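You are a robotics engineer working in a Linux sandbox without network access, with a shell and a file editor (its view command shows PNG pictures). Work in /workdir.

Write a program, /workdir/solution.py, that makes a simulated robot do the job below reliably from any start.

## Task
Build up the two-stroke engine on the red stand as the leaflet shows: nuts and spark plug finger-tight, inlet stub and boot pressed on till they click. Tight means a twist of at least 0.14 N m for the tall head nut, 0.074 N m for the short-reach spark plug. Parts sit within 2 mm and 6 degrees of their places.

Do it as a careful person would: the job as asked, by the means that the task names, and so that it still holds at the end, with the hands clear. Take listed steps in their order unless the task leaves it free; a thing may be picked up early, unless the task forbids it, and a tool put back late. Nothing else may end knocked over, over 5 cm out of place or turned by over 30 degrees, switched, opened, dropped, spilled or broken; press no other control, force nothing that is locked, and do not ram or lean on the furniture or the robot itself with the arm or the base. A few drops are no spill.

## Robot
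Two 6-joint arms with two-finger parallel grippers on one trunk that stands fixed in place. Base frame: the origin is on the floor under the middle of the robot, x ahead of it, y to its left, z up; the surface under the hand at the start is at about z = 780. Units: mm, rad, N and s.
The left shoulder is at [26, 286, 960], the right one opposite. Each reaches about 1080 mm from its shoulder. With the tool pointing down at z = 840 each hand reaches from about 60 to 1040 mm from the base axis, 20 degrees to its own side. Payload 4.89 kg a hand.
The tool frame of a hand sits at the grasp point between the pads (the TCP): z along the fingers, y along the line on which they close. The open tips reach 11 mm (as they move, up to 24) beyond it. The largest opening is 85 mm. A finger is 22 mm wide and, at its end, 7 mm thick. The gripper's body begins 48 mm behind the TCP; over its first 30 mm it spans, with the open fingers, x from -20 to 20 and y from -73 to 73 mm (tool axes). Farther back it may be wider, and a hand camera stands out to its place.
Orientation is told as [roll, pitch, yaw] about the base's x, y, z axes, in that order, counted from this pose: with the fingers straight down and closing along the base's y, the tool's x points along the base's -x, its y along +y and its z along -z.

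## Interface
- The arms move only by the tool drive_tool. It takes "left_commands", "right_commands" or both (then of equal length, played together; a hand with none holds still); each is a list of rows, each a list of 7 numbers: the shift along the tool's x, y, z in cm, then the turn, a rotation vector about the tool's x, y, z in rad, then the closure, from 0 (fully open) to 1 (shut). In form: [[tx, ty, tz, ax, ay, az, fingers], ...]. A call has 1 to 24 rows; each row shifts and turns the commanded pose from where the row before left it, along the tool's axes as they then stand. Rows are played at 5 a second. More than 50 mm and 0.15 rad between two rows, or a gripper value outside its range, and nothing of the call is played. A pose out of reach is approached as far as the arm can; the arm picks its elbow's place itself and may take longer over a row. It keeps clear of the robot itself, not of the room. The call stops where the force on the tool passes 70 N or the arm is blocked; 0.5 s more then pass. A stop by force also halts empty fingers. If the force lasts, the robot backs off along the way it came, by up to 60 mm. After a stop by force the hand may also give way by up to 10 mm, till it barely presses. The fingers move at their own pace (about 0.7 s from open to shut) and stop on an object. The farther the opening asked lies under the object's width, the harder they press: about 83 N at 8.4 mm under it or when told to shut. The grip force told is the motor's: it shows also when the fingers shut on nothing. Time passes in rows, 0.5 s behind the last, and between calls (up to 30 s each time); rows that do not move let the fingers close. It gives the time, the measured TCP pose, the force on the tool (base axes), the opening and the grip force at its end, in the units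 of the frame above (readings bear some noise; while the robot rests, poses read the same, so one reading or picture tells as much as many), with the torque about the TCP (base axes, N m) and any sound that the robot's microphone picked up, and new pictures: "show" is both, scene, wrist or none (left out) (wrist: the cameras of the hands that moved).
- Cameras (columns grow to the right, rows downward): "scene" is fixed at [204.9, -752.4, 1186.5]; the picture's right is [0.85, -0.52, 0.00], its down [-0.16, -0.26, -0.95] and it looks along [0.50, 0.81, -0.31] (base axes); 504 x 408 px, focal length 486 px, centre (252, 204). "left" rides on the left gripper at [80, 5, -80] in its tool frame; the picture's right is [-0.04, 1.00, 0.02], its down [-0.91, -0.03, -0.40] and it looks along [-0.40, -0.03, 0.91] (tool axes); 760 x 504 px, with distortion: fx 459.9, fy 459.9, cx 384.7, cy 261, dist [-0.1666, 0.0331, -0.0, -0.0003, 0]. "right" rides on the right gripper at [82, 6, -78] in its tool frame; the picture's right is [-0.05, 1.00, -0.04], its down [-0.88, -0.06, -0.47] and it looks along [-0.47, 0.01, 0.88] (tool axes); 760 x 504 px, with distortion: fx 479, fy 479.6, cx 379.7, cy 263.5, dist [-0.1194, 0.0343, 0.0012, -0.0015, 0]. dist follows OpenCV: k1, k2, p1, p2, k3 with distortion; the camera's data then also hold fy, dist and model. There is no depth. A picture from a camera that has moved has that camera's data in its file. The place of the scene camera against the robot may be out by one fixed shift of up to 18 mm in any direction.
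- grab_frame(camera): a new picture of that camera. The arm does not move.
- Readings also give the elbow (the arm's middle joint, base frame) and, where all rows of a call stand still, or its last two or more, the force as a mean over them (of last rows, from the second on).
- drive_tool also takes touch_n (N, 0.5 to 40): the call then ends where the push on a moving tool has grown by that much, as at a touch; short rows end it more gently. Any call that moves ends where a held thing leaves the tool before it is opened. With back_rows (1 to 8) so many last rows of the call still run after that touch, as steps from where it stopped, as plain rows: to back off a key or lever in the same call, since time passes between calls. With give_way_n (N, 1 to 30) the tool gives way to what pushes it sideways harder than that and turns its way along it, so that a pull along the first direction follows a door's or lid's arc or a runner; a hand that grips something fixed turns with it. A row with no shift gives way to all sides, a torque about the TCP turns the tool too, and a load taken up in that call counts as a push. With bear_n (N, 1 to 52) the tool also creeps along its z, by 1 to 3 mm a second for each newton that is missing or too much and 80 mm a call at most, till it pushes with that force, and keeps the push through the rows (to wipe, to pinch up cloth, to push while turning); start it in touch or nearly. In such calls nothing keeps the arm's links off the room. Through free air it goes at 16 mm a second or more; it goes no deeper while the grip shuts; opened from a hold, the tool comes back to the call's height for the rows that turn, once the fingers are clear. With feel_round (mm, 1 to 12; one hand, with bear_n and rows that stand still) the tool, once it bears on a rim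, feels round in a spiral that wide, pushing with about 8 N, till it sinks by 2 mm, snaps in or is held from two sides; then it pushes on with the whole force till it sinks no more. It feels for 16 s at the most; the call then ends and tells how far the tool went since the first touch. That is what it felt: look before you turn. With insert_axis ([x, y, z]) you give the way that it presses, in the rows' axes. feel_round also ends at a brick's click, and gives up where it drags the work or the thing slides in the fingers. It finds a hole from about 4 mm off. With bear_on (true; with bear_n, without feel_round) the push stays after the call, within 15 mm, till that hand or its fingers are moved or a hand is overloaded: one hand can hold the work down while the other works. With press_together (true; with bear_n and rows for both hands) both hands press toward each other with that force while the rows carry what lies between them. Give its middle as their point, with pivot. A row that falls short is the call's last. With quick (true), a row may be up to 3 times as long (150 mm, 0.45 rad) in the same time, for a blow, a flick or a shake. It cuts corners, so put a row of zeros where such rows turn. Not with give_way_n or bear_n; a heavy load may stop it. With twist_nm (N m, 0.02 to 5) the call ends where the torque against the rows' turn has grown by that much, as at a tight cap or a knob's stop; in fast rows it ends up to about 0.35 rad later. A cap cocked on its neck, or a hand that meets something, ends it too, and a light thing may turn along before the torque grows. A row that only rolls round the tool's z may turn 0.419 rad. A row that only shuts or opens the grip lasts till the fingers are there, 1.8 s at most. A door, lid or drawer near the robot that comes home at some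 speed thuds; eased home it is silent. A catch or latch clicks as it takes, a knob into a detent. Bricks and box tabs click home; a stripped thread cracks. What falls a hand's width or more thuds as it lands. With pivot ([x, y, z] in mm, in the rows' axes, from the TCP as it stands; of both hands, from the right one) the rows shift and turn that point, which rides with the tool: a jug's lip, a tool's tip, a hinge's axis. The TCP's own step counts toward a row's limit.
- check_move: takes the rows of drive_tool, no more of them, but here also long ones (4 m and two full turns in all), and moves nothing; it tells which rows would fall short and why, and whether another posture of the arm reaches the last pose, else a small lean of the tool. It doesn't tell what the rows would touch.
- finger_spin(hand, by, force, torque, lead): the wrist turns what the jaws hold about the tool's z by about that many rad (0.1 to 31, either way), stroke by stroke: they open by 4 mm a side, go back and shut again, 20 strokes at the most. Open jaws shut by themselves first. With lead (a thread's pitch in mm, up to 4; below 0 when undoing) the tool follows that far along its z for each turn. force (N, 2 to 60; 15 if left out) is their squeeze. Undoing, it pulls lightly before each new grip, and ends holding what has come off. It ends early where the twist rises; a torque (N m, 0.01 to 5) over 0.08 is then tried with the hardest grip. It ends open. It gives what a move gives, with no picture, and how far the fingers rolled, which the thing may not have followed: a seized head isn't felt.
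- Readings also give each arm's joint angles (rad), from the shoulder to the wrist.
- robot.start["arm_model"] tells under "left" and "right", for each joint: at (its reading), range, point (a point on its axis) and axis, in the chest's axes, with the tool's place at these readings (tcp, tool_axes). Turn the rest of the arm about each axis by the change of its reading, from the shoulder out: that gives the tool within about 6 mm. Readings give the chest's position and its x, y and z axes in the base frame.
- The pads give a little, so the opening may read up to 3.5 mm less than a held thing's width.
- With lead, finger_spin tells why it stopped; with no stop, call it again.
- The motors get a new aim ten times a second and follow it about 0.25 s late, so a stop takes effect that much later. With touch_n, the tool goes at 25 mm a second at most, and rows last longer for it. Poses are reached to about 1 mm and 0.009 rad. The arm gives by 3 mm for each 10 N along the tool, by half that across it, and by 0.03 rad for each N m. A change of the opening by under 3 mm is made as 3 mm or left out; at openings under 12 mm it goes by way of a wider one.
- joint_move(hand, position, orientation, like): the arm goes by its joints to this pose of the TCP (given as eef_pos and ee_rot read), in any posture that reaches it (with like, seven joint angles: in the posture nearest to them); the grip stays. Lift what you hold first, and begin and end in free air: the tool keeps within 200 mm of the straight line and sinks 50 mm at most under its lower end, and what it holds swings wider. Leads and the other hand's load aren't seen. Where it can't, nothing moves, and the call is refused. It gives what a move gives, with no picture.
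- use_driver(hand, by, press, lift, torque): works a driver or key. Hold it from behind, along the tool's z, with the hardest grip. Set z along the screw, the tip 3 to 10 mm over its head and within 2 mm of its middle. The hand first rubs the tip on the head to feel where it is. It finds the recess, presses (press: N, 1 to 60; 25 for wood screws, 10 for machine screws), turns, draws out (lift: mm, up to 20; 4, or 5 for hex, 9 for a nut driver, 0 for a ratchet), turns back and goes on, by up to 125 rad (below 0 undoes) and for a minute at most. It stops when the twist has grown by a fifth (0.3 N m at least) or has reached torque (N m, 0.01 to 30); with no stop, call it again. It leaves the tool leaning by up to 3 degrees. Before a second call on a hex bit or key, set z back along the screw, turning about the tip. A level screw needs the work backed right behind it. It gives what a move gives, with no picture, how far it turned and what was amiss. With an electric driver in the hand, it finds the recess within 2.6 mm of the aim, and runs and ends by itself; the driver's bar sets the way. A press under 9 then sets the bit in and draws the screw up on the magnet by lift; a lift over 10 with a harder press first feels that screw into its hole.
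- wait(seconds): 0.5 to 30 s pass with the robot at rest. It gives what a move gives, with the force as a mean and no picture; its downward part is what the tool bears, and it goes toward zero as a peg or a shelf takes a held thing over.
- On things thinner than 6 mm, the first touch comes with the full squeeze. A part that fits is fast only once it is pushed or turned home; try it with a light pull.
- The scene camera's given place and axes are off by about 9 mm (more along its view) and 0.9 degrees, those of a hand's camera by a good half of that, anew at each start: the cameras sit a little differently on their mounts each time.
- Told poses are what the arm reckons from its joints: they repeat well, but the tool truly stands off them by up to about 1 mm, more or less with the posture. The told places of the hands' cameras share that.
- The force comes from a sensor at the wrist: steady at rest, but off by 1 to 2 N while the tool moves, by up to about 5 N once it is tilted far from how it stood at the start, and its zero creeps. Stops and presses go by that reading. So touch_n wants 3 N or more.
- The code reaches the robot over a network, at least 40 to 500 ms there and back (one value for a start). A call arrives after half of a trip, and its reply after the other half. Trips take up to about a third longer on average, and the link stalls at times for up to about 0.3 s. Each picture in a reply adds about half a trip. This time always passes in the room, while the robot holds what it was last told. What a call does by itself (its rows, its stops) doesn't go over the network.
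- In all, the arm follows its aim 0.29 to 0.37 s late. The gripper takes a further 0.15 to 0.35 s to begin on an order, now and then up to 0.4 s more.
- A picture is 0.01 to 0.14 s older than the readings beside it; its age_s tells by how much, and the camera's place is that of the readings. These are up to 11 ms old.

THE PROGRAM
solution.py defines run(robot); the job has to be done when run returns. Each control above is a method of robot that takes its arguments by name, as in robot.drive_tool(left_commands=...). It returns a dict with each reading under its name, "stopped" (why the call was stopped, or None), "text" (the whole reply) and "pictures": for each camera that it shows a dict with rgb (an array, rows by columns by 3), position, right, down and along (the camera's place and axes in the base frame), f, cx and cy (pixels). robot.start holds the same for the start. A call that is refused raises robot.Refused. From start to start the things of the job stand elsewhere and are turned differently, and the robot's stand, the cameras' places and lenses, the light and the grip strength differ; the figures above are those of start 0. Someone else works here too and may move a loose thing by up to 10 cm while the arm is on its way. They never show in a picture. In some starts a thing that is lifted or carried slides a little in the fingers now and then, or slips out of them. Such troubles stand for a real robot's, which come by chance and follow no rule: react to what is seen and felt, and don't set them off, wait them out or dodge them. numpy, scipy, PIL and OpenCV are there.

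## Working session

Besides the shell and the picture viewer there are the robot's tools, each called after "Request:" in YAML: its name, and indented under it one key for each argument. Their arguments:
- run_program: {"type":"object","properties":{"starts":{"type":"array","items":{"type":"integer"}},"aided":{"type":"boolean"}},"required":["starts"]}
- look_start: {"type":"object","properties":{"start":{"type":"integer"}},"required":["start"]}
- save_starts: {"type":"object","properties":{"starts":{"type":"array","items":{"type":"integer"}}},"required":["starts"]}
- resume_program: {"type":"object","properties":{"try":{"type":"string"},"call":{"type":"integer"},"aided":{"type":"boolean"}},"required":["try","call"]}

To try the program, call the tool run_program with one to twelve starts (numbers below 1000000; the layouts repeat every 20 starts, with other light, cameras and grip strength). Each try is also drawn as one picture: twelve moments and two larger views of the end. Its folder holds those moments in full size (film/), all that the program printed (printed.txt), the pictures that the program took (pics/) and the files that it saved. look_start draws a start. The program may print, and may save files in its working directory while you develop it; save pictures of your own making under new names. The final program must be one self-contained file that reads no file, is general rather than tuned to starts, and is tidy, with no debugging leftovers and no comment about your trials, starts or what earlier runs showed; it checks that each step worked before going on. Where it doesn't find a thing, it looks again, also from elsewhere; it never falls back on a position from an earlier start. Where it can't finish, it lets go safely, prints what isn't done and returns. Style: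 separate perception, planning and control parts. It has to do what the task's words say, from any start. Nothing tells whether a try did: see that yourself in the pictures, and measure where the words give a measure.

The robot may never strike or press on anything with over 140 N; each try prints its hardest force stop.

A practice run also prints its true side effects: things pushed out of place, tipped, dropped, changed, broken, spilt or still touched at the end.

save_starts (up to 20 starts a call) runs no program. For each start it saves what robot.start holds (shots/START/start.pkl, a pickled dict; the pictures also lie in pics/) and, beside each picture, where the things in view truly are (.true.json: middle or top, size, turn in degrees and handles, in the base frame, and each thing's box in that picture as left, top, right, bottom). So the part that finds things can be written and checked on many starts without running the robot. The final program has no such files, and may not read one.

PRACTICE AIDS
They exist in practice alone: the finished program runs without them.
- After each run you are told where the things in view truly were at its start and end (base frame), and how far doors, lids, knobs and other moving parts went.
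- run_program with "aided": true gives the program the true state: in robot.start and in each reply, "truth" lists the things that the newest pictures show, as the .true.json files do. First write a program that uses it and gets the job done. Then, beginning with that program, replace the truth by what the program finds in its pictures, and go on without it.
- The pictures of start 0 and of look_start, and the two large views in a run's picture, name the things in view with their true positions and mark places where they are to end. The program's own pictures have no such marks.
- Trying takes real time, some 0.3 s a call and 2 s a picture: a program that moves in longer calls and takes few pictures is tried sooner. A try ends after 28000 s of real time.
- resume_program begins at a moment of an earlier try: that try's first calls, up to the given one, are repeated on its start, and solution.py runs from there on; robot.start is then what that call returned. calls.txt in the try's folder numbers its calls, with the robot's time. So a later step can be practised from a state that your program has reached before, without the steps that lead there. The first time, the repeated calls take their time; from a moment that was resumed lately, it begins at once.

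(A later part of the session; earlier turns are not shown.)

```bash
cd /workdir && wc -l src/*.py && cat mk.sh && ls dev
```

```text
   114 src/a_geometry.py
   154 src/b_camera.py
   321 src/c_shapes.py
   108 src/d_fit.py
   249 src/e_search.py
   197 src/e_world.py
    69 src/f_plan.py
    83 src/f_room.py
   373 src/f_steps.py
   147 src/g_arm.py
   227 src/h_looks.py
   380 src/i_hands.py
    83 src/j_job.py
  2505 total
#!/bin/bash
# mk.sh            -> the final program;  mk.sh dev/x.py ... -> library + helpers + experiment
cd /workdir
if [ $# = 0 ]; then cat src/*.py > solution.py; else cat src/*.py dev/dbg.py "$@" > solution.py; fi
python3 -m py_compile solution.py
all.sh
at.py
base.py
cal
cam.py
data.py
dbg.py
e1.py
e2.py
e3.py
ed.py
m61.py
nuts.pkl
odd.sh
sh.py
st.sh
t1.py
t10.py
t11.py
t12.py
t13.py
t14.py
t15.py
t16.py
t17.py
t18.py
t2.py
t20.py
t21.py
t22.py
t23.py
t24.py
t25.py
t26.py
t27.py
t28.py
t3.py
t30.py
t31.py
t32.py
t33.py
t34.py
t35.py
t36.py
t37.py
t38.py
t39.py
t4.py
t40.py
t41.py
t42.py
t43.py
t44.py
t45.py
t46.py
t47.py
t48.py
t49.py
t5.py
t50.py
t51.py
t52.py
t53.py
t54.py
t6.py
t60.py
t61.py
t62.py
t63.py
t64.py
t65.py
t66.py
t67.py
t7.py
t8.py
t9.py
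t_cal.py
t_fing.py
two.sh
who.py
why.py
x0.py
x1.py
x2.py
x3.py
x4.py
x5.py
x6.py
x7.py
```

```bash
cd /workdir && cat src/g_arm.py
```

```text
# =====================================================================================
# Control: one arm
# =====================================================================================

class Setback(Exception):
    """Something did not go as planned; it may be tried again."""


class Arm:
    def __init__(self, robot, side):
        self.robot, self.side = robot, side
        self.mount = Mount()
        self.linkage = Linkage(robot.start["arm_model"][side], robot.start["chest position"])
        self.reply = robot.start
        self.asked_width = min(self.width, OPEN)
        self.clicked = False        # whether a click has been heard
        self.emptied = False        # whether a held thing has left the fingers
        view = View(robot.start["pictures"][side], self.mount)
        self.camera, self.focal = self.pose.inverse() @ view.pose, view.focal[0]

    def reading(self, name):
        return np.array(self.reply[f"{self.side}_{name}"], float)

    @property
    def pose(self):
        R = Rotation.from_euler("xyz", self.reading("ee_rot")).as_matrix() @ FINGERS_DOWN
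        return Pose(self.reading("eef_pos"), R)

    @property
    def width(self):
        return float(self.reading("width"))

    @property
    def squeeze(self):
        return float(self.reading("finger_force"))

    @property
    def closure(self):
        return 1 - self.asked_width / OPEN

    def rows(self, start, goal, step=45.0, angle=0.14):
        """Rows that carry the tool along a straight line."""
        spin, shift = turn_vector(start.R.T @ goal.R), goal.p - start.p
        count = int(np.ceil(max(norm(shift) / step, norm(spin) / angle, 1)))
        return [[*((start.R @ turn(spin * k / count)).T @ shift / count / 10), *(spin / count), self.closure]
                for k in range(count)]

    def steps(self, shifts):
        """Rows that shift the tool by so much each, in the base's axes."""
        return [[*(shift @ self.pose.R / 10), 0, 0, 0, self.closure] for shift in shifts]

    def still(self, count):
        return self.steps(np.zeros((count, 3)))

    def drive(self, rows, **options):
        """Plays the rows. Returns why they were stopped, or None."""
        for first in range(0, len(rows), 24):
            commands = np.array(rows[first:first + 24], float).tolist()
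            self.reply = self.robot.drive_tool(**{f"{self.side}_commands": commands}, **options)
            self.clicked |= bool(re.search(r"heard:.*(snap|click)", self.reply["text"]))
            stopped = self.reply["stopped"]
            if stopped and "left the tool" in stopped:
                self.reply = self.robot.wait(seconds=1.5)   # rubber that gives in the grip only seems to have left
                self.emptied |= self.squeeze < 6
            if stopped:
                return stopped

    def move(self, goal, step=45.0, **options):
        return self.drive(self.rows(self.pose, goal, step), **options)

    def rise(self, by, step=25.0, **options):
        return self.move(self.pose.shifted(UP * by), step, **options)

    def settle(self, goal):
        """Goes to a pose close by, as exactly as the arm can."""
        for _ in range(4):
            self.move(goal, 15.0)
            miss = goal.p - self.pose.p
            if norm(miss[:2]) < 0.35 and abs(miss[2]) < 1:
                return
        if norm(miss) > 2.5:
            raise Setback("the hand does not get to its place")

    def swing(self, goals, step=45.0):
        """Moves through free air, turning the hand the way that its last joint allows. Returns why it was stopped."""
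        rows, at = [], self.pose
        for goal in goals:
            if norm(goal.p - at.p) + 100 * norm(turn_vector(goal.R.T @ at.R)) > 1 or goal is goals[-1]:
                for pose in self.linkage.between(at, goal, step):
                    rows += self.rows(at, pose, 49.0, 0.148)
                    at = pose
                rows += self.still(1)
        return self.drive(rows)

    def jiggle(self, radius):
        """Circles twice on the level."""
        ring = [turn_z(angle)[:, 0] * radius for angle in np.arange(16) * np.pi / 4]
        self.drive(self.steps(np.diff(ring, axis=0, prepend=0, append=0)))

    def press(self, force, shifts=(), **options):
        """Bears straight down with this force, and keeps it up through these steps."""
        self.drive(self.still(5) + self.steps(shifts), bear_n=force, insert_axis=(-UP @ self.pose.R).tolist(), **options)

    def ease(self):
        """Takes most of a downward push off the tool, without lifting it."""
        push = self.reading("force")[2]
        if push > 9:
            self.rise(0.2 * push)

    def roll(self, angle, lead=0.0, step=0.41, **options):
        """Turns about the tool's own axis, advancing by `lead` for each turn."""
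        count = int(np.ceil(abs(angle) / step + 1e-6))
        row = [0, 0, lead * angle / (2 * np.pi) / count / 10, 0, 0, angle / count, self.closure]
        return self.drive([row] * count, **options)

    def grip(self, width):
        self.asked_width = float(np.clip(width, 0, OPEN))
        self.drive(self.still(1))

    def grip_lightly(self, width, least, most):
        """Closes on a thing a little further each time, till the pads bear on it with about so many newtons."""
        asked, limit = width + 0.6, 1.3 * most
        for _ in range(40):
            self.grip(asked)
            if least < self.squeeze < most:
                return
            if self.squeeze > least:    # the fingers move in steps, which may be too coarse for so narrow a range
                asked, least, most = asked + 0.25, max(0.75, 0.87 * least), min(limit, 1.1 * most)
            else:
                asked -= 0.2
            if asked < width - 3:
                break
            self.grip(asked + 5)
        raise Setback("the fingers get no light hold")

    def tighten(self, pitch, torque):
        """Turns what is between the fingers till it resists with this torque. Returns whether it did."""
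        self.reply = self.robot.finger_spin(hand=self.side, by=4.0, force=25, torque=torque, lead=pitch)
        self.asked_width = min(self.width, OPEN)
        return "torque asked" in (self.reply["stopped"] or "")

    def picture(self):
        view = View(self.robot.grab_frame(camera=self.side)["pictures"][self.side], self.mount)
        mask_hand(view, self.pose, self.width)
        return view
```

```bash
cd /workdir && cat src/i_hands.py
```

```text
# =====================================================================================
# Control: handling the parts
# =====================================================================================

RUBBER = (STUB, BOOT)
STROKE = 5.2                    # turn of the wrist in one stroke
SPIN_GRIPS = {NUT: (13.0, 9.0), PLUG: (12.4, 41.0)}   # width, and height of the fingertips over the part's foot


class Moved(Setback):
    """The thing no longer lies as it did."""


@dataclass
class Load:
    """A thing in the fingers."""
    thing: Thing                # as it lay before
    grasp: Grasp
    origin: Pose                # of the tool, as it was gripped
    width: float                # opening and grip force at that time
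    squeeze: float

    @property
    def points(self):
        return self.grasp.held(self.thing.kind.shape.skin)

    @property
    def slid(self):
        """How far it has moved along the pads."""
        return norm((self.grasp.held(self.thing.kind.middle) - self.origin.inverse()(self.thing.middle))[::2])


class Fitter(Scout):
    def __init__(self, robot):
        super().__init__(robot)
        self.load = None
        self.astray = None      # a thing that has got away, as it was last known
        self.checked = []       # things that seemed to leave no room for the fingers, and have been looked at closely

    def holds_load(self):
        arm, load = self.arm, self.load
        return bool(load) and not arm.emptied and arm.width > load.width - 3.5 and arm.squeeze > np.clip(0.15 * load.squeeze, 0.3, 3)

    def locate(self, kind):
        """Looks for what has got away, and sees to it that a thing of this kind is known."""
        astray, self.astray = self.astray, None
        if astray:
            self.seek(astray.kind, [(astray.middle, 200)])
        if not self.bench.of_kind(kind) and not self.seek(kind, self.haunts(kind)):
            raise Unfinished(f"the {kind.name} is not found")

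    def make_sure_of(self, thing):
        if not self.confirm(thing):
            self.astray = thing
            raise Moved(f"the {thing.kind.name} is gone from its place")

    def sight(self, thing, grasp):
        """Takes a last look at the thing from just above it. Returns where to grip it, and how deep that lies."""
        arm, bench, kind = self.arm, self.bench, thing.kind
        planned, covers = grasp.tool_at(thing.pose), bench.bodies([])
        depth = bench.relief(thing.middle, 1.0).rise(arm_points(arm.linkage, planned, grasp.width), 6)
        hover, arm.asked_width = planned.shifted(UP * (depth + 14)), grasp.opening
        self.go(hover)
        view, before = arm.picture(), copy(thing)
        seen = look_again(thing, view, covers) if shown(thing, [view], covers) > 0.5 else replace(thing, score=0.0)
        if seen.sureness > 0.92:
            thing.pose = seen.pose
        else:
            self.make_sure_of(thing)
        tool = following(planned, before, thing)
        if norm(tool.p - planned.p) > 4 or norm(turn_vector(tool.R.T @ planned.R)) > 0.3:
            raise Moved(f"the {kind.name} has moved")
        if norm(arm.pose.p - hover.p) > 8:
            arm.asked_width = grasp.opening
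            self.go(hover)
        return tool, depth

    def take(self, thing, grasp, firmer):
        arm, kind = self.arm, thing.kind
        tool, depth = self.sight(thing, grasp)
        arm.settle(tool.shifted(UP * (depth + 3)))
        for _ in range(3):
            if arm.pose.p[2] > tool.p[2] + 0.5:
                arm.move(tool, 4.0, touch_n=4)
        if arm.pose.p[2] > tool.p[2] + 2:
            raise Setback(f"the fingers don't get down to the {kind.name}")
        if grasp.grip.scraping:
            arm.press(18)
            arm.grip(grasp.width - 1.3)
        elif kind in SQUEEZE:
            arm.grip(grasp.width - SQUEEZE[kind])
        else:
            arm.grip_lightly(grasp.width, *((4.2, 6.0) if firmer else (1.6, 4.4)))
        if kind in CASTINGS and not (grasp.grip.wall and arm.squeeze > 35):
            arm.grip(grasp.width - 12)  # but strong fingers would wedge in the bore
        if kind in RUBBER:
            arm.drive(arm.still(8))     # it gives at first, and springs back
        self.lift(thing, grasp, depth + 15)

    def lift(self, thing, grasp, by):
        """Lifts the thing on which the fingers have closed."""
        arm, kind = self.arm, thing.kind
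        self.bench.loose.remove(thing)
        if arm.squeeze < 0.5 or abs(arm.width - grasp.width) > (7 if kind in RUBBER else 3.2):
            self.astray = thing
            raise Setback(f"the fingers missed the {kind.name}")
        held = rolled_like(kind, arm.pose.inverse() @ thing.pose, grasp.held)
        held.p[1] = grasp.held.p[1]
        self.load, arm.emptied = Load(thing, replace(grasp, held=held), arm.pose, arm.width, arm.squeeze), False
        arm.rise(by, 8.0)
        self.look_in_hand()

    def make_room(self, kind):
        """Does the next thing that may help when the fingers cannot get at any thing of this kind."""
        bench, things = self.bench, self.bench.of_kind(kind)
        unchecked = [other for other in bench.loose if other not in self.checked
                     and any(norm(other.middle - thing.middle) < kind.height + other.kind.height for thing in things)]
        if bench.nested(kind):
            self.fish_out(bench.nested(kind))
            self.survey_tray()
        elif unchecked:
            self.checked += list(filter(self.confirm, unchecked))
        elif bench.hemmed_in(kind) and not bench.tray_slid:
            self.slide_tray()
            self.survey_tray()
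        else:
            print(f"  the fingers cannot get at the {kind.name}")
            for thing in things:
                bench.doubt(thing)

    def fish_out(self, thing):
        """Takes a thing out of the tray's nest, which has room for one finger only, and sets it down in the open."""
        self.use("right")
        arm, bench, helper = self.arm, self.bench, self.arms["left"]
        self.make_sure_of(thing)
        nest = bench.boards[TRAY].pose @ NEST
        way = nest.R[:, 1] * np.sign((thing.middle - nest.p) @ nest.R[:, 1])
        behind = np.min((thing.skin - nest.p) @ way) - 2
        opening = (NEST_ROOM[1] + NEST_WALL) * nest.scale + 2.5 - behind
        place = nest.p + way * (behind + opening / 2) + UP * tip_reach(opening)
        tool = min((Pose(place, tool_axes(heading(way) + yaw)) for yaw in (ACROSS, -ACROSS)), key=arm.linkage.strain)
        high = tool.shifted(UP * 150)
        poses = arm.linkage.between(arm.linkage.parked, high, 40) + arm.linkage.between(high, tool, 40)
        brace = bracing(bench, helper.linkage, place, way, np.vstack([arm_points(arm.linkage, p, opening) for p in poses]))
        if not brace:
            raise Setback("there is no room to hold the tray down")
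        with self.holding_down(helper, brace):
            arm.asked_width = opening
            self.go(high)
            arm.move(tool.shifted(UP * 60))
            slid = bench.follow_nest(arm.picture())
            thing.pose = slid @ thing.pose
            self.drag_up(thing, slid @ tool, slid.R @ way, NEST_DEPTH * nest.scale)
        spot = bench.free_spots(thing, 1)[0][0]
        rest = resting(thing.kind, thing.pose.R, nest.scale).shifted(spot)
        self.put_down(self.load.origin.shifted(rest.p - thing.pose.p), rest)

    def slide_tray(self):
        """Slides the tray a finger's breadth or two away from the engine."""
        self.use("right")
        bench = self.bench
        way, bench.tray_slid = unit((bench.boards[TRAY].pose.p - bench.engine.p) * FLAT), True
        self.touch_tray(LEANING_TIPS)
        self.arm.press(9, [2 * way] * 15)
        self.arm.rise(25, 5.0)

    @contextmanager
    def holding_down(self, helper, pose):
        """Has the other hand bear down in this pose for the while."""
        arm = self.arm
        try:
            self.use(helper.side)
            self.touch_down(pose)
            helper.press(45, bear_on=True)
            self.arm = arm
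            yield
        finally:
            self.arm.rise(110)
            self.use(helper.side)
            helper.rise(20, 2.0)
            self.use(arm.side)

    def drag_up(self, thing, tool, way, depth):
        """With one finger behind the thing and one beyond the wall: drags it up the wall, and closes on it.

        The hand leans a little toward the wall, so that the thing lies along the pad. Near the top it leans back,
        so that the outer finger is over the wall before the thing can tip."""
        arm, width = self.arm, np.ptp(thing.skin @ way)
        tip = -(UP * tip_reach(arm.width) + way * arm.width / 2) @ tool.R

        def leaning(angle, shift):
            R = turn(np.cross(UP, way) * angle) @ tool.R
            return Pose(arm.pose(tip) + shift - R @ tip, R)

        arm.settle(tool.shifted(UP * (depth + 12)))
        arm.move(tool.shifted(-UP * 3), 3.0, touch_n=6)
        if arm.pose.p[2] > tool.p[2] + 3:
            raise Setback(f"the finger does not get behind the {thing.kind.name}")
        floor = arm.pose(tip)[2]
        arm.move(leaning(0.07, UP * 2.2))
        arm.move(arm.pose.shifted(way * 16), 1.0, touch_n=5)
        arm.move(arm.pose.shifted(way * 3), 2.0)
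        arm.rise(floor + depth - 4 - arm.pose(tip)[2], 1.6)
        arm.move(leaning(-0.3, UP * (floor + depth - 3.5 - arm.pose(tip)[2])))
        arm.grip(width - SQUEEZE[thing.kind])
        arm.move(leaning(0.0, way * 6 + UP * 14), 5.0)
        thing.pose = thing.pose.shifted(way * ((arm.pose.p - thing.middle) @ way) + UP * (arm.pose(tip)[2] - floor - 6))
        grip = Grip(max(arm.width, width) / thing.pose.scale, 0, 0, 0, 0, 0)
        self.lift(thing, Grasp(grip, arm.pose.inverse() @ thing.pose, 0), 20)

    def look_in_hand(self):
        """Sees how the load sits in the fingers now. Returns the picture."""
        arm, load = self.arm, self.load
        if not self.holds_load():
            raise Setback(f"the {load.thing.kind.name} slipped out")
        kind, view, covers = load.thing.kind, arm.picture(), self.bench.covers()
        if kind is not BOOT and shown(Thing(kind, arm.pose @ load.grasp.held), [view], covers) > 0.6:
            seen = in_fingers(kind, load.grasp.held, arm.pose, load.origin.R.T, view, covers)
            if seen.sureness > 0.7:
                load.grasp.held = seen.pose
        return view

    def let_go(self, retreat):
        self.arm.ease()
        self.arm.grip(self.load.grasp.width + 7)
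        self.load = None
        self.arm.move(self.arm.pose.shifted(retreat), 25.0)

    def put_down(self, tool, rest):
        """Sets the load down gently with the hand in one pose, so that it comes to rest in the other."""
        arm, load = self.arm, self.load
        self.go(tool.shifted(UP * 32), load.points)
        arm.settle(tool.shifted(UP * 24))
        if not arm.move(tool.shifted(-UP * 12), 4.0, touch_n=4):
            raise Setback(f"there is nothing to set the {load.thing.kind.name} on")
        self.bench.loose.append(Thing(load.thing.kind, rest, load.thing.kind.sure))
        self.let_go(-45 * tool.axis)

    def put_on(self, step, placing):
        """Carries the load over its seat, lines it up by sight, lowers it and lets go."""
        arm, bench, load = self.arm, self.bench, self.load
        turned = Pose(UP * step.rests, bench.engine.R.T @ placing.part.R)
        meets = (step.meets - step.rests) * bench.engine.scale
        for attempt in range(3):
            self.go(load.grasp.tool_at(bench.seat(step) @ turned).shifted(UP * (meets + 14)), load.points)
            view = self.look_in_hand()
            if (step.pitch or step.snug) and load.slid > 2.5:   # one picture does not place it well enough for so close a fit
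                raise Setback(f"the {step.kind.name} has slid in the fingers")
            covers = [(step.kind.shape, arm.pose @ load.grasp.held)]
            bench.follow_engine([view], bench.seat(step)(UP * step.meets), covers, 1.0 if attempt else 0.3)
            home = load.grasp.tool_at(bench.seat(step) @ turned)
            arm.settle(home.shifted(UP * (meets + 2.5)))
            height = self.lower(step, home, meets, placing.fall)
            if step.kind is WASHER and self.holds_load():
                self.look_in_hand()
                height = (arm.pose @ load.grasp.held).p[2] - bench.seat(step).p[2]
            if not self.holds_load():
                raise Setback(f"the {step.kind.name} slipped out")
            if height < max(min(meets - 1.8, placing.fall + 5), 1.6):
                return self.let_go(UP * (meets - height + 25))
            arm.rise(meets + 8 - height, 8.0)
        raise Setback(f"the {step.kind.name} does not go on")

    def lower(self, step, home, meets, fall):
        """Lowers the load toward the tool's home pose, feeling past what is in the way. Returns the height left."""
        arm = self.arm

        def height():
            return arm.pose.p[2] - home.p[2]

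        for _ in range(12):
            entering = height() > meets - 4
            end = max(fall - 1, meets - 6) if entering else fall - 1
            stopped = arm.rise(end - height(), 2.0 if entering else 5.0, touch_n=4.5)
            before = height()
            if before < max(fall + 1, min(fall + 3, meets - 2.5)) or "blocked" in (stopped or "") or not self.holds_load():
                break
            if stopped:
                arm.press(8)
                if height() > before - 1:
                    arm.press(8, feel_round=3.5)
                if height() > before - 1 and before < meets - 5:
                    arm.press(25)
                if height() > before - 1:
                    break
        if step.kind is BASE_GASKET:
            arm.rise(1.5)
            arm.jiggle(1.3)     # its corners tend to catch on the dowels
        elif step.pushed and fall < 1 and height() < 5 and self.holds_load():
            arm.press(step.pushed)
        return height()

    def press_on(self, step, height):
        """Presses the part home with the fingertips, from this height over its seat."""
        arm, seat = self.arm, self.bench.seat(step)
        grasp = Planner(self.bench, step, arm.linkage).pressing()
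        if not grasp:
            raise Setback(f"there is no room to press on the {step.kind.name}")
        tool = grasp.tool_at(seat)
        above = max(height, step.meets - step.kind.height) * seat.scale + 6
        arm.asked_width = grasp.width
        self.go(tool.shifted(UP * (above + 4)))
        arm.settle(tool.shifted(UP * above))
        arm.move(tool.shifted(-UP * 3), 5.0, touch_n=5)
        for force in (20, 38, 52) if step.clicks else (step.pushed or 8,):
            if not (step.clicks and arm.clicked) and arm.pose.p[2] > tool.p[2] - 6:
                arm.press(force)
        if step.clicks and not arm.clicked and arm.pose.p[2] > tool.p[2] - 6:
            arm.move(tool.shifted(-UP * 19), 2.0)
        if step.kind is WASHER:     # the fingers may have slid down round it
            arm.ease()
            arm.grip(arm.width + 5)
        self.go(tool.shifted(UP * (above + 10)))
        if step.clicks and not arm.clicked:
            raise Setback(f"the {step.kind.name} did not click")

    def push_home(self, step, height):
        """Takes the part by its top, at this height over its seat, and pushes it down in two goes."""
        for arm in self.by_preference():
            grasp = Planner(self.bench, step, arm.linkage).pressing((8, 4))
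            if grasp:
                break
        else:
            raise Setback(f"there is no room to take hold of the {step.kind.name}")
        if arm is not self.arm:
            self.use(arm.side)
            self.inspect(step, True)    # each hand sees the engine a little differently
        tool, arm.asked_width = grasp.tool_at(self.bench.seat(step)), grasp.opening
        self.go(tool.shifted(UP * (height + 24)))
        arm.settle(tool.shifted(UP * (height + 16)))
        for force in (14, 30):
            if arm.move(tool.shifted(UP * max(height, 2.0)), 4.0, touch_n=6):
                raise Setback(f"the fingers don't get round the {step.kind.name}")
            arm.grip(grasp.width - SQUEEZE[step.kind])
            arm.press(force)
            height = arm.pose.p[2] - tool.p[2]
            arm.ease()
            arm.grip(grasp.opening)
        arm.rise(step.meets + 15)

    def screw_home(self, step, height):
        """Runs the part down its thread from this height over its seat, and tightens it."""
        arm, seat = self.arm, self.bench.seat(step)
        width, tips, height = np.multiply([*SPIN_GRIPS[step.kind], height], seat.scale)
        place = seat.p + UP * (tips + tip_reach(width))
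        wound_back = Pose(place, arm.linkage.neutral(place, -UP)[0] @ turn_z(-STROKE / 2))
        arm.asked_width = width + 8
        self.go(wound_back.shifted(UP * (height + step.kind.height - tips + 12)))
        arm.settle(wound_back.shifted(UP * (height + step.kind.height - tips + 5)))
        if arm.move(wound_back.shifted(UP * height), 4.0, touch_n=6):
            raise Setback(f"the fingers don't get round the {step.kind.name}")
        for _ in range(14):
            arm.settle(wound_back.shifted(UP * height))
            arm.grip(width - 5)
            if arm.squeeze < 3:
                raise Setback(f"the {step.kind.name} is not on its thread")
            snug = arm.roll(STROKE, step.pitch, twist_nm=0.12)
            arm.grip(width + 7)
            turned = arm.linkage.roll(arm.pose) + STROKE / 2
            height = max(0.0, height - step.pitch * turned / (2 * np.pi))
            arm.roll(STROKE / 2 - turned if snug else -turned)
            if snug and arm.tighten(step.pitch, step.torque):
                return arm.rise(step.kind.height - tips + 15)
            if snug:
                arm.roll(-STROKE / 2 - arm.linkage.roll(arm.pose))
        raise Setback(f"the {step.kind.name} does not get tight")

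    def free_hand(self):
        """After a setback: lifts the hand clear, and puts back what it still holds."""
        arm = self.arm
        if self.holds_load():
            with suppress(Setback):
                arm.rise(15, 8.0)
                return self.put_down(self.load.origin, self.load.thing.pose)
        if self.load:
            self.astray, self.load = Thing(self.load.thing.kind, arm.pose @ self.load.grasp.held), None
        arm.grip(arm.width + 8)
        arm.rise(25, 10.0)
```

```bash
cd /workdir && cat src/h_looks.py src/j_job.py
```

```text
# =====================================================================================
# Control: getting about and looking
# =====================================================================================

ROUND_ENGINE = [(-1.3, 0.2), (0, 0.65), (0, -0.4), (1.3, 0.2), (0.6, 0.5), (0, 0.15), (-0.6, 0.5), (-0.9, 0.8), (0.9, 0.8)]
FROM_ABOVE = [(1.4, -0.1), (0, 0.2), (0, -0.9), (-1.4, -0.1), (-0.7, 0.1), (0.7, 0.1), (0, -0.3), (0, 0.5)]
CLOSE_PAIR = [(-0.7, 0.15), (0.7, 0.15), (0.6, 0.5), (-0.6, 0.5), (0, 0.6)]
ALL_ROUND = [(0, -0.45), (1.4, 0), (-1.4, 0), (0, 0.15), (0, -0.95), (2.6, 0), (-2.6, 0), (0.7, 0.5), (-0.7, 0.5)]
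ROUND_BARREL = [(0, -0.55), (0, -0.95), (1.6, 0.0), (0, 0.2), (-1.6, 0.0), (-0.8, 0.1), (0.8, 0.1), (2.4, 0.0)]
SMALL_PARTS = (REED, STUB, DOWEL, WASHER, NUT, PLUG, BOOT)
LARGE_PARTS = (BASE_GASKET, BARREL, HEAD_GASKET, HEAD)
TABLE_Z = 780.0                 # roughly; only for aiming the first pictures
RACK_SIDE = (-30, 260, 0)       # likewise: the large parts lie to the left of the engine, the small ones to its right


class Unfinished(Exception):
    """The job cannot go on."""


class Scout:
    """Moves one hand at a time over the bench, and keeps what is known of the bench up to date."""

    def __init__(self, robot):
        self.arms = {side: Arm(robot, side) for side in ("left", "right")}
        self.arm, self.bench = self.arms["left"], None

    def use(self, side):
        """Goes on with this hand, with the other one out of its way."""
        if self.arm.side != side:
            self.park()
            self.arm = self.arms[side]

    def by_preference(self):
        """Both arms, the one in use first."""
        return sorted(self.arms.values(), key=lambda arm: arm is not self.arm)

    def park(self):
        self.go(self.arm.linkage.parked)

    def go(self, goal, carried=np.zeros((0, 3))):
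        """Moves the hand over all that is in the way. `carried` are points on its load, in the tool's frame."""
        arm = self.arm
        for _ in range(3):
            way = route(arm.linkage, self.relief(), arm.pose, goal, arm.asked_width, carried)
            stopped = arm.swing(way, 32 if len(carried) else 45)
            if stopped and (len(carried) and arm.emptied or "left the tool" not in stopped):
                raise Setback(stopped)
            if norm(goal.p - arm.pose.p) < 8:
                return
        raise Setback("the hand does not get to its place")

    def relief(self):
        """The heights of all that is known to stand about; before anything is known, a safe level."""
        return self.bench.relief(self.bench.engine.p, 2.0) if self.bench else Relief(TABLE_Z + 240, [], np.zeros(3), 2.0, cells=2)

    def touch_down(self, pose):
        """Sets the shut fingertips down in this pose."""
        self.arm.asked_width = 0.0
        self.go(pose.shifted(UP * 25))
        self.arm.settle(pose.shifted(UP * 15))
        self.arm.move(pose.shifted(-UP * 8), 4.0, touch_n=5)

    def touch_tray(self, tips):
        """Sets the shut fingertips down near the tray's middle. Returns by how much it lies higher than it looked."""
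        middle = self.bench.boards[TRAY].pose.p
        tool = foothold(self.bench, self.arm.linkage, tips, lambda spots: norm(spots - middle))
        if not tool:
            raise Setback("there is no room for the fingers on the tray")
        self.touch_down(tool)
        return self.arm.pose.p[2] - tool.p[2]

    def look(self, target, distance, angles, count, covers=()):
        """Pictures of the target from the first so many of these angles that the hand can get to."""
        arm, relief, views = self.arm, self.relief(), []
        arm.asked_width = OPEN
        for pose in viewpoints(arm.linkage, relief, arm.camera, target, distance, angles, covers):
            with suppress(Setback):
                self.go(pose)
                views.append(arm.picture())
            if len(views) == count:
                break
        return views

    def look_over(self, centre, reach=220):
        """Pictures from four sides of the bench round a centre."""
        return self.look(at_height(centre, self.bench.engine.p[2]), reach * self.arm.focal / 305, FROM_ABOVE, 4)

    def survey(self):
        """Calibrates both hands' cameras and finds the engine, the boards and the parts."""
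        self.survey_tray(self.survey_right())
        with suppress(Setback):
            self.feel_height()
        self.survey_left()

    def survey_right(self):
        """Finds the engine and the tray. Returns the pictures of the tray."""
        self.use("right")
        rough, far_view = self.seek_engine()
        engine_views = self.look(rough(UP * 90), 310, ROUND_ENGINE, 5)
        calibrate([far_view] + engine_views)
        self.bench = bench = Bench(find_engine(rough, engine_views).pose)
        tray, tray_views = self.seek_tray()
        tray_views += self.look_over(tray.pose.p)
        calibrate([far_view] + engine_views + tray_views)
        engine = find_engine(bench.engine, engine_views)
        if engine.sureness < 0.9:
            raise Unfinished("the engine is not seen clearly")
        bench.engine, bench.boards[TRAY] = engine.pose, tray
        return tray_views

    def survey_tray(self, views=None):
        """Finds the tray and the small parts that are still wanted, afresh."""
        bench, centre = self.bench, self.bench.boards[TRAY].pose.p
        views = views or self.look_over(centre)
        bench.boards[TRAY] = bench.find_tray(centre, 72, views)
        bench.loose = [thing for thing in bench.loose if thing.kind not in SMALL_PARTS]
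        wanted = Counter(step.kind for step in STEPS if step.kind in SMALL_PARTS and step not in bench.fitted)
        self.note([thing for thing in bench.search(wanted, centre, 210, views) if thing.sureness > 0.87])

    def feel_height(self):
        """Sets all heights right by touch; pictures leave a millimetre or two of doubt how far back the camera sits."""
        arm, error = self.arm, self.touch_tray(FLAT_TIPS)
        arm.rise(25, 8.0)
        if abs(error) < 3.5:
            arm.mount.error = arm.mount.error.shifted(-UP * error @ arm.camera.R)
            self.bench.shift(UP * error)

    def survey_left(self):
        self.use("left")
        bench = self.bench
        centre = bench.engine.p + RACK_SIDE
        views = self.look(centre, 0.95 * self.arm.focal, [(0, -0.3), (0, 0), (0, 0.3)], 1) + self.look_over(centre)
        calibrate(views + self.look(bench.engine(UP * 90), 310, ROUND_ENGINE, 4))
        found = bench.search(Counter(LARGE_PARTS), centre, (260, 190), views, upright=True)
        self.note([thing for thing in found if thing.sureness > 1])

    def note(self, things):
        """Adds newly found things to what is known of the bench."""
        self.bench.loose += things
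        if RACK not in self.bench.boards and all(map(self.bench.of_kind, GASKETS)):
            self.bench.place_rack()
        for thing in things:
            if thing.kind is BARREL:
                self.seek_exhaust(thing)

    def seek_exhaust(self, barrel):
        """Looks at the barrel from more and more sides, till it is plain which way round it stands."""
        views = []
        for angles in ROUND_BARREL:
            views += self.look(barrel.middle, 270, [angles], 1)
            barrel.pose, lead = exhaust_side(barrel, views)
            if lead > 40:
                return
        if lead < 0:
            self.bench.doubt(barrel)    # it is upside down, or no barrel at all

    def seek_engine(self):
        for x, y in ((600, 0), (450, 0), (750, 0), (600, -200), (600, 200)):
            for view in self.look(np.array([x, y, TABLE_Z]), 540, [(-0.5, 0.1), (0, 0.35)], 1):
                engine = spot_engine(view, TABLE_Z)
                if engine.sureness > 0.95:
                    return engine.pose, view
        raise Unfinished("the engine is not found")

    def seek_tray(self):
        for shift in ((-40, -260, 0), (-160, -260, 0), (80, -260, 0), (-40, -420, 0)):
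            centre = self.bench.engine.p + shift
            views = self.look(centre, 0.95 * self.arm.focal, [(0, -0.3), (0, 0), (0, 0.3)], 1)
            tray = views and self.bench.find_tray(centre, 150, views)
            if tray and tray.sureness > 1:
                return tray, views
        raise Unfinished("the tray is not found")

    def haunts(self, kind):
        """Where to look for a thing of this kind, as centres and reaches: its board first, then farther afield."""
        tray, engine = self.bench.boards[TRAY].pose.p, self.bench.engine.p
        home = tray if kind in SMALL_PARTS else engine + RACK_SIDE
        corners = np.array([(-1, -1, 0), (1, -1, 0), (1, 1, 0), (-1, 1, 0)])
        return ([(home, 220), (engine, 220)] + [(home + 65 * corner, 150) for corner in corners]
                + [(middle + 150 * corner, 220) for middle in (home, engine) for corner in corners])

    def seek(self, kind, haunts):
        """Looks for one more thing of a kind in each of these places in turn. Returns whether it is found."""
        bench, best = self.bench, Thing(kind, self.bench.engine)
        for tried, (centre, reach) in enumerate(haunts):
            views = self.look_over(centre, reach)
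            for thing in views and bench.search({kind: 2}, centre, reach, views, doubted=bench.doubted):
                if thing.sureness > 0.72:
                    best = best_of([best, self.examine(thing)])
                    if best.sureness > 1:
                        break
                    bench.doubted.append(thing)
            if best.sureness > np.interp(tried, [0, 11, 13], [1, 0.87, 0.7]):   # less will do as the places run out
                self.note([best])
                return True
        return False

    def examine(self, thing):
        """What a close look from several sides shows at the thing's place."""
        bench, views = self.bench, []
        for distance in np.array([1, 1.55, 2.4]) * (160 + 2 * thing.kind.radius):
            if len(views) < 3:
                views += self.look(thing.middle + UP * 4, distance, ALL_ROUND, 3 - len(views), bench.bodies([]))
        bench.loose = [other for other in bench.loose if other is not thing]
        seen = views and bench.search({thing.kind: 1}, thing.middle, 24, views, [thing.pose])
        return best_of([replace(thing, score=0.0), *seen])

    def confirm(self, thing):
        """Sets right what is known of a loose thing. Returns whether it is still there."""
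        seen = self.examine(thing)
        if seen.sureness > (0.85 if thing.sureness > 0.85 else 0.65):
            thing.pose = seen.pose
            self.note([thing])
        return thing in self.bench.loose

    def inspect(self, step, expected):
        """Looks at the step's seat. Returns the part's pose relative to the seat, or None if it isn't there."""
        bench = self.bench
        target = bench.seat(step)(UP * step.kind.height)
        views = self.look(target, 200, CLOSE_PAIR, 2)
        if not views:
            raise Unfinished(f"the seat of the {step.kind.name} cannot be seen")
        bench.follow_engine(views, target, [(step.kind.shape, bench.seat(step))])
        seen = bench.on_seat(step, views)
        return bench.seat(step).inverse() @ seen.pose if seen.sureness > (0.65 if expected else 1.02) else None


# =====================================================================================
# The job
# =====================================================================================

def fetch(fitter, step, failed):
    """Takes up one part of the step's kind, if need be by way of a free spot. Returns how it can go on its seat."""
    bench = fitter.bench
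    for _ in range(16):
        fitter.locate(step.kind)
        for arm in fitter.by_preference():
            planner = Planner(bench, step, arm.linkage, failed)
            transfer = planner.choose()
            if transfer.thing:
                break
        try:
            if transfer.thing:
                fitter.use(arm.side)
                fitter.take(transfer.thing, transfer.grasp, firmer=len(failed) % 3 == 2)
                if transfer.to_seat:
                    return planner.placing(fitter.load.grasp) or transfer.placing
                fitter.put_down(fitter.load.grasp.tool_at(transfer.placing.part), transfer.placing.part)
            else:
                fitter.make_room(step.kind)
        except Moved as news:
            print(f"  {news}")
        except Setback as setback:
            print(f"  {setback}")
            fitter.free_hand()
            if transfer.thing:
                failed.append((transfer.grasp.grip, transfer.grasp.tool_at(transfer.thing.pose)))
            if step.kind in SMALL_PARTS and not fitter.astray:
                fitter.survey_tray()
    raise Unfinished(f"the {step.kind.name} could not be taken")


def carry_out(fitter, step):
    """Does one step of the leaflet, and sees that the part sits as it should."""
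    bench = fitter.bench
    fitter.use("right" if step.kind in SMALL_PARTS else "left")
    for arm in fitter.arms.values():
        arm.clicked = False
    offset, failed = None, []       # the part's pose relative to its seat, once it is seen there
    for _ in range(6):
        redone = placed = offset is not None
        fastened = False
        try:
            if not placed:
                fitter.put_on(step, fetch(fitter, step, failed))
                placed = True
            if step.pitch:
                fitter.screw_home(step, offset.p[2] if redone else step.rests)
            elif step.snug:
                fitter.push_home(step, offset.p[2] if redone else step.rests)
            elif step.clicks or redone:
                fitter.press_on(step, offset.p[2] if redone else step.meets)
            fastened = True
        except Setback as setback:
            print(f"  {setback}")
            fitter.free_hand()
        offset = fitter.inspect(step, placed)
        if offset is None:
            fitter.astray = Thing(step.kind, bench.seat(step)) if placed else fitter.astray
            continue
        fitter.astray = None
        needs_fastening = step.clicks or step.pitch or (step.snug and not redone)
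        if offset.p[2] < (step.slack if redone else 1.7) and (fastened or not needs_fastening):
            return bench.note_fitted(step, offset)
    raise Unfinished(f"the {step.kind.name} does not get onto its seat")


def run(robot):
    fitter = Fitter(robot)
    try:
        fitter.survey()
        for step in STEPS:
            carry_out(fitter, step)
            print(f"{step.kind.name}: on")
    except Exception as reason:     # whatever it is, the hand has to let go safely
        left = [step.kind.name for step in STEPS if not fitter.bench or step not in fitter.bench.fitted]
        print(f"Stopped: {reason}. Not done: {', '.join(left)}.")
        fitter.free_hand()
    with suppress(Setback):
        fitter.park()
```

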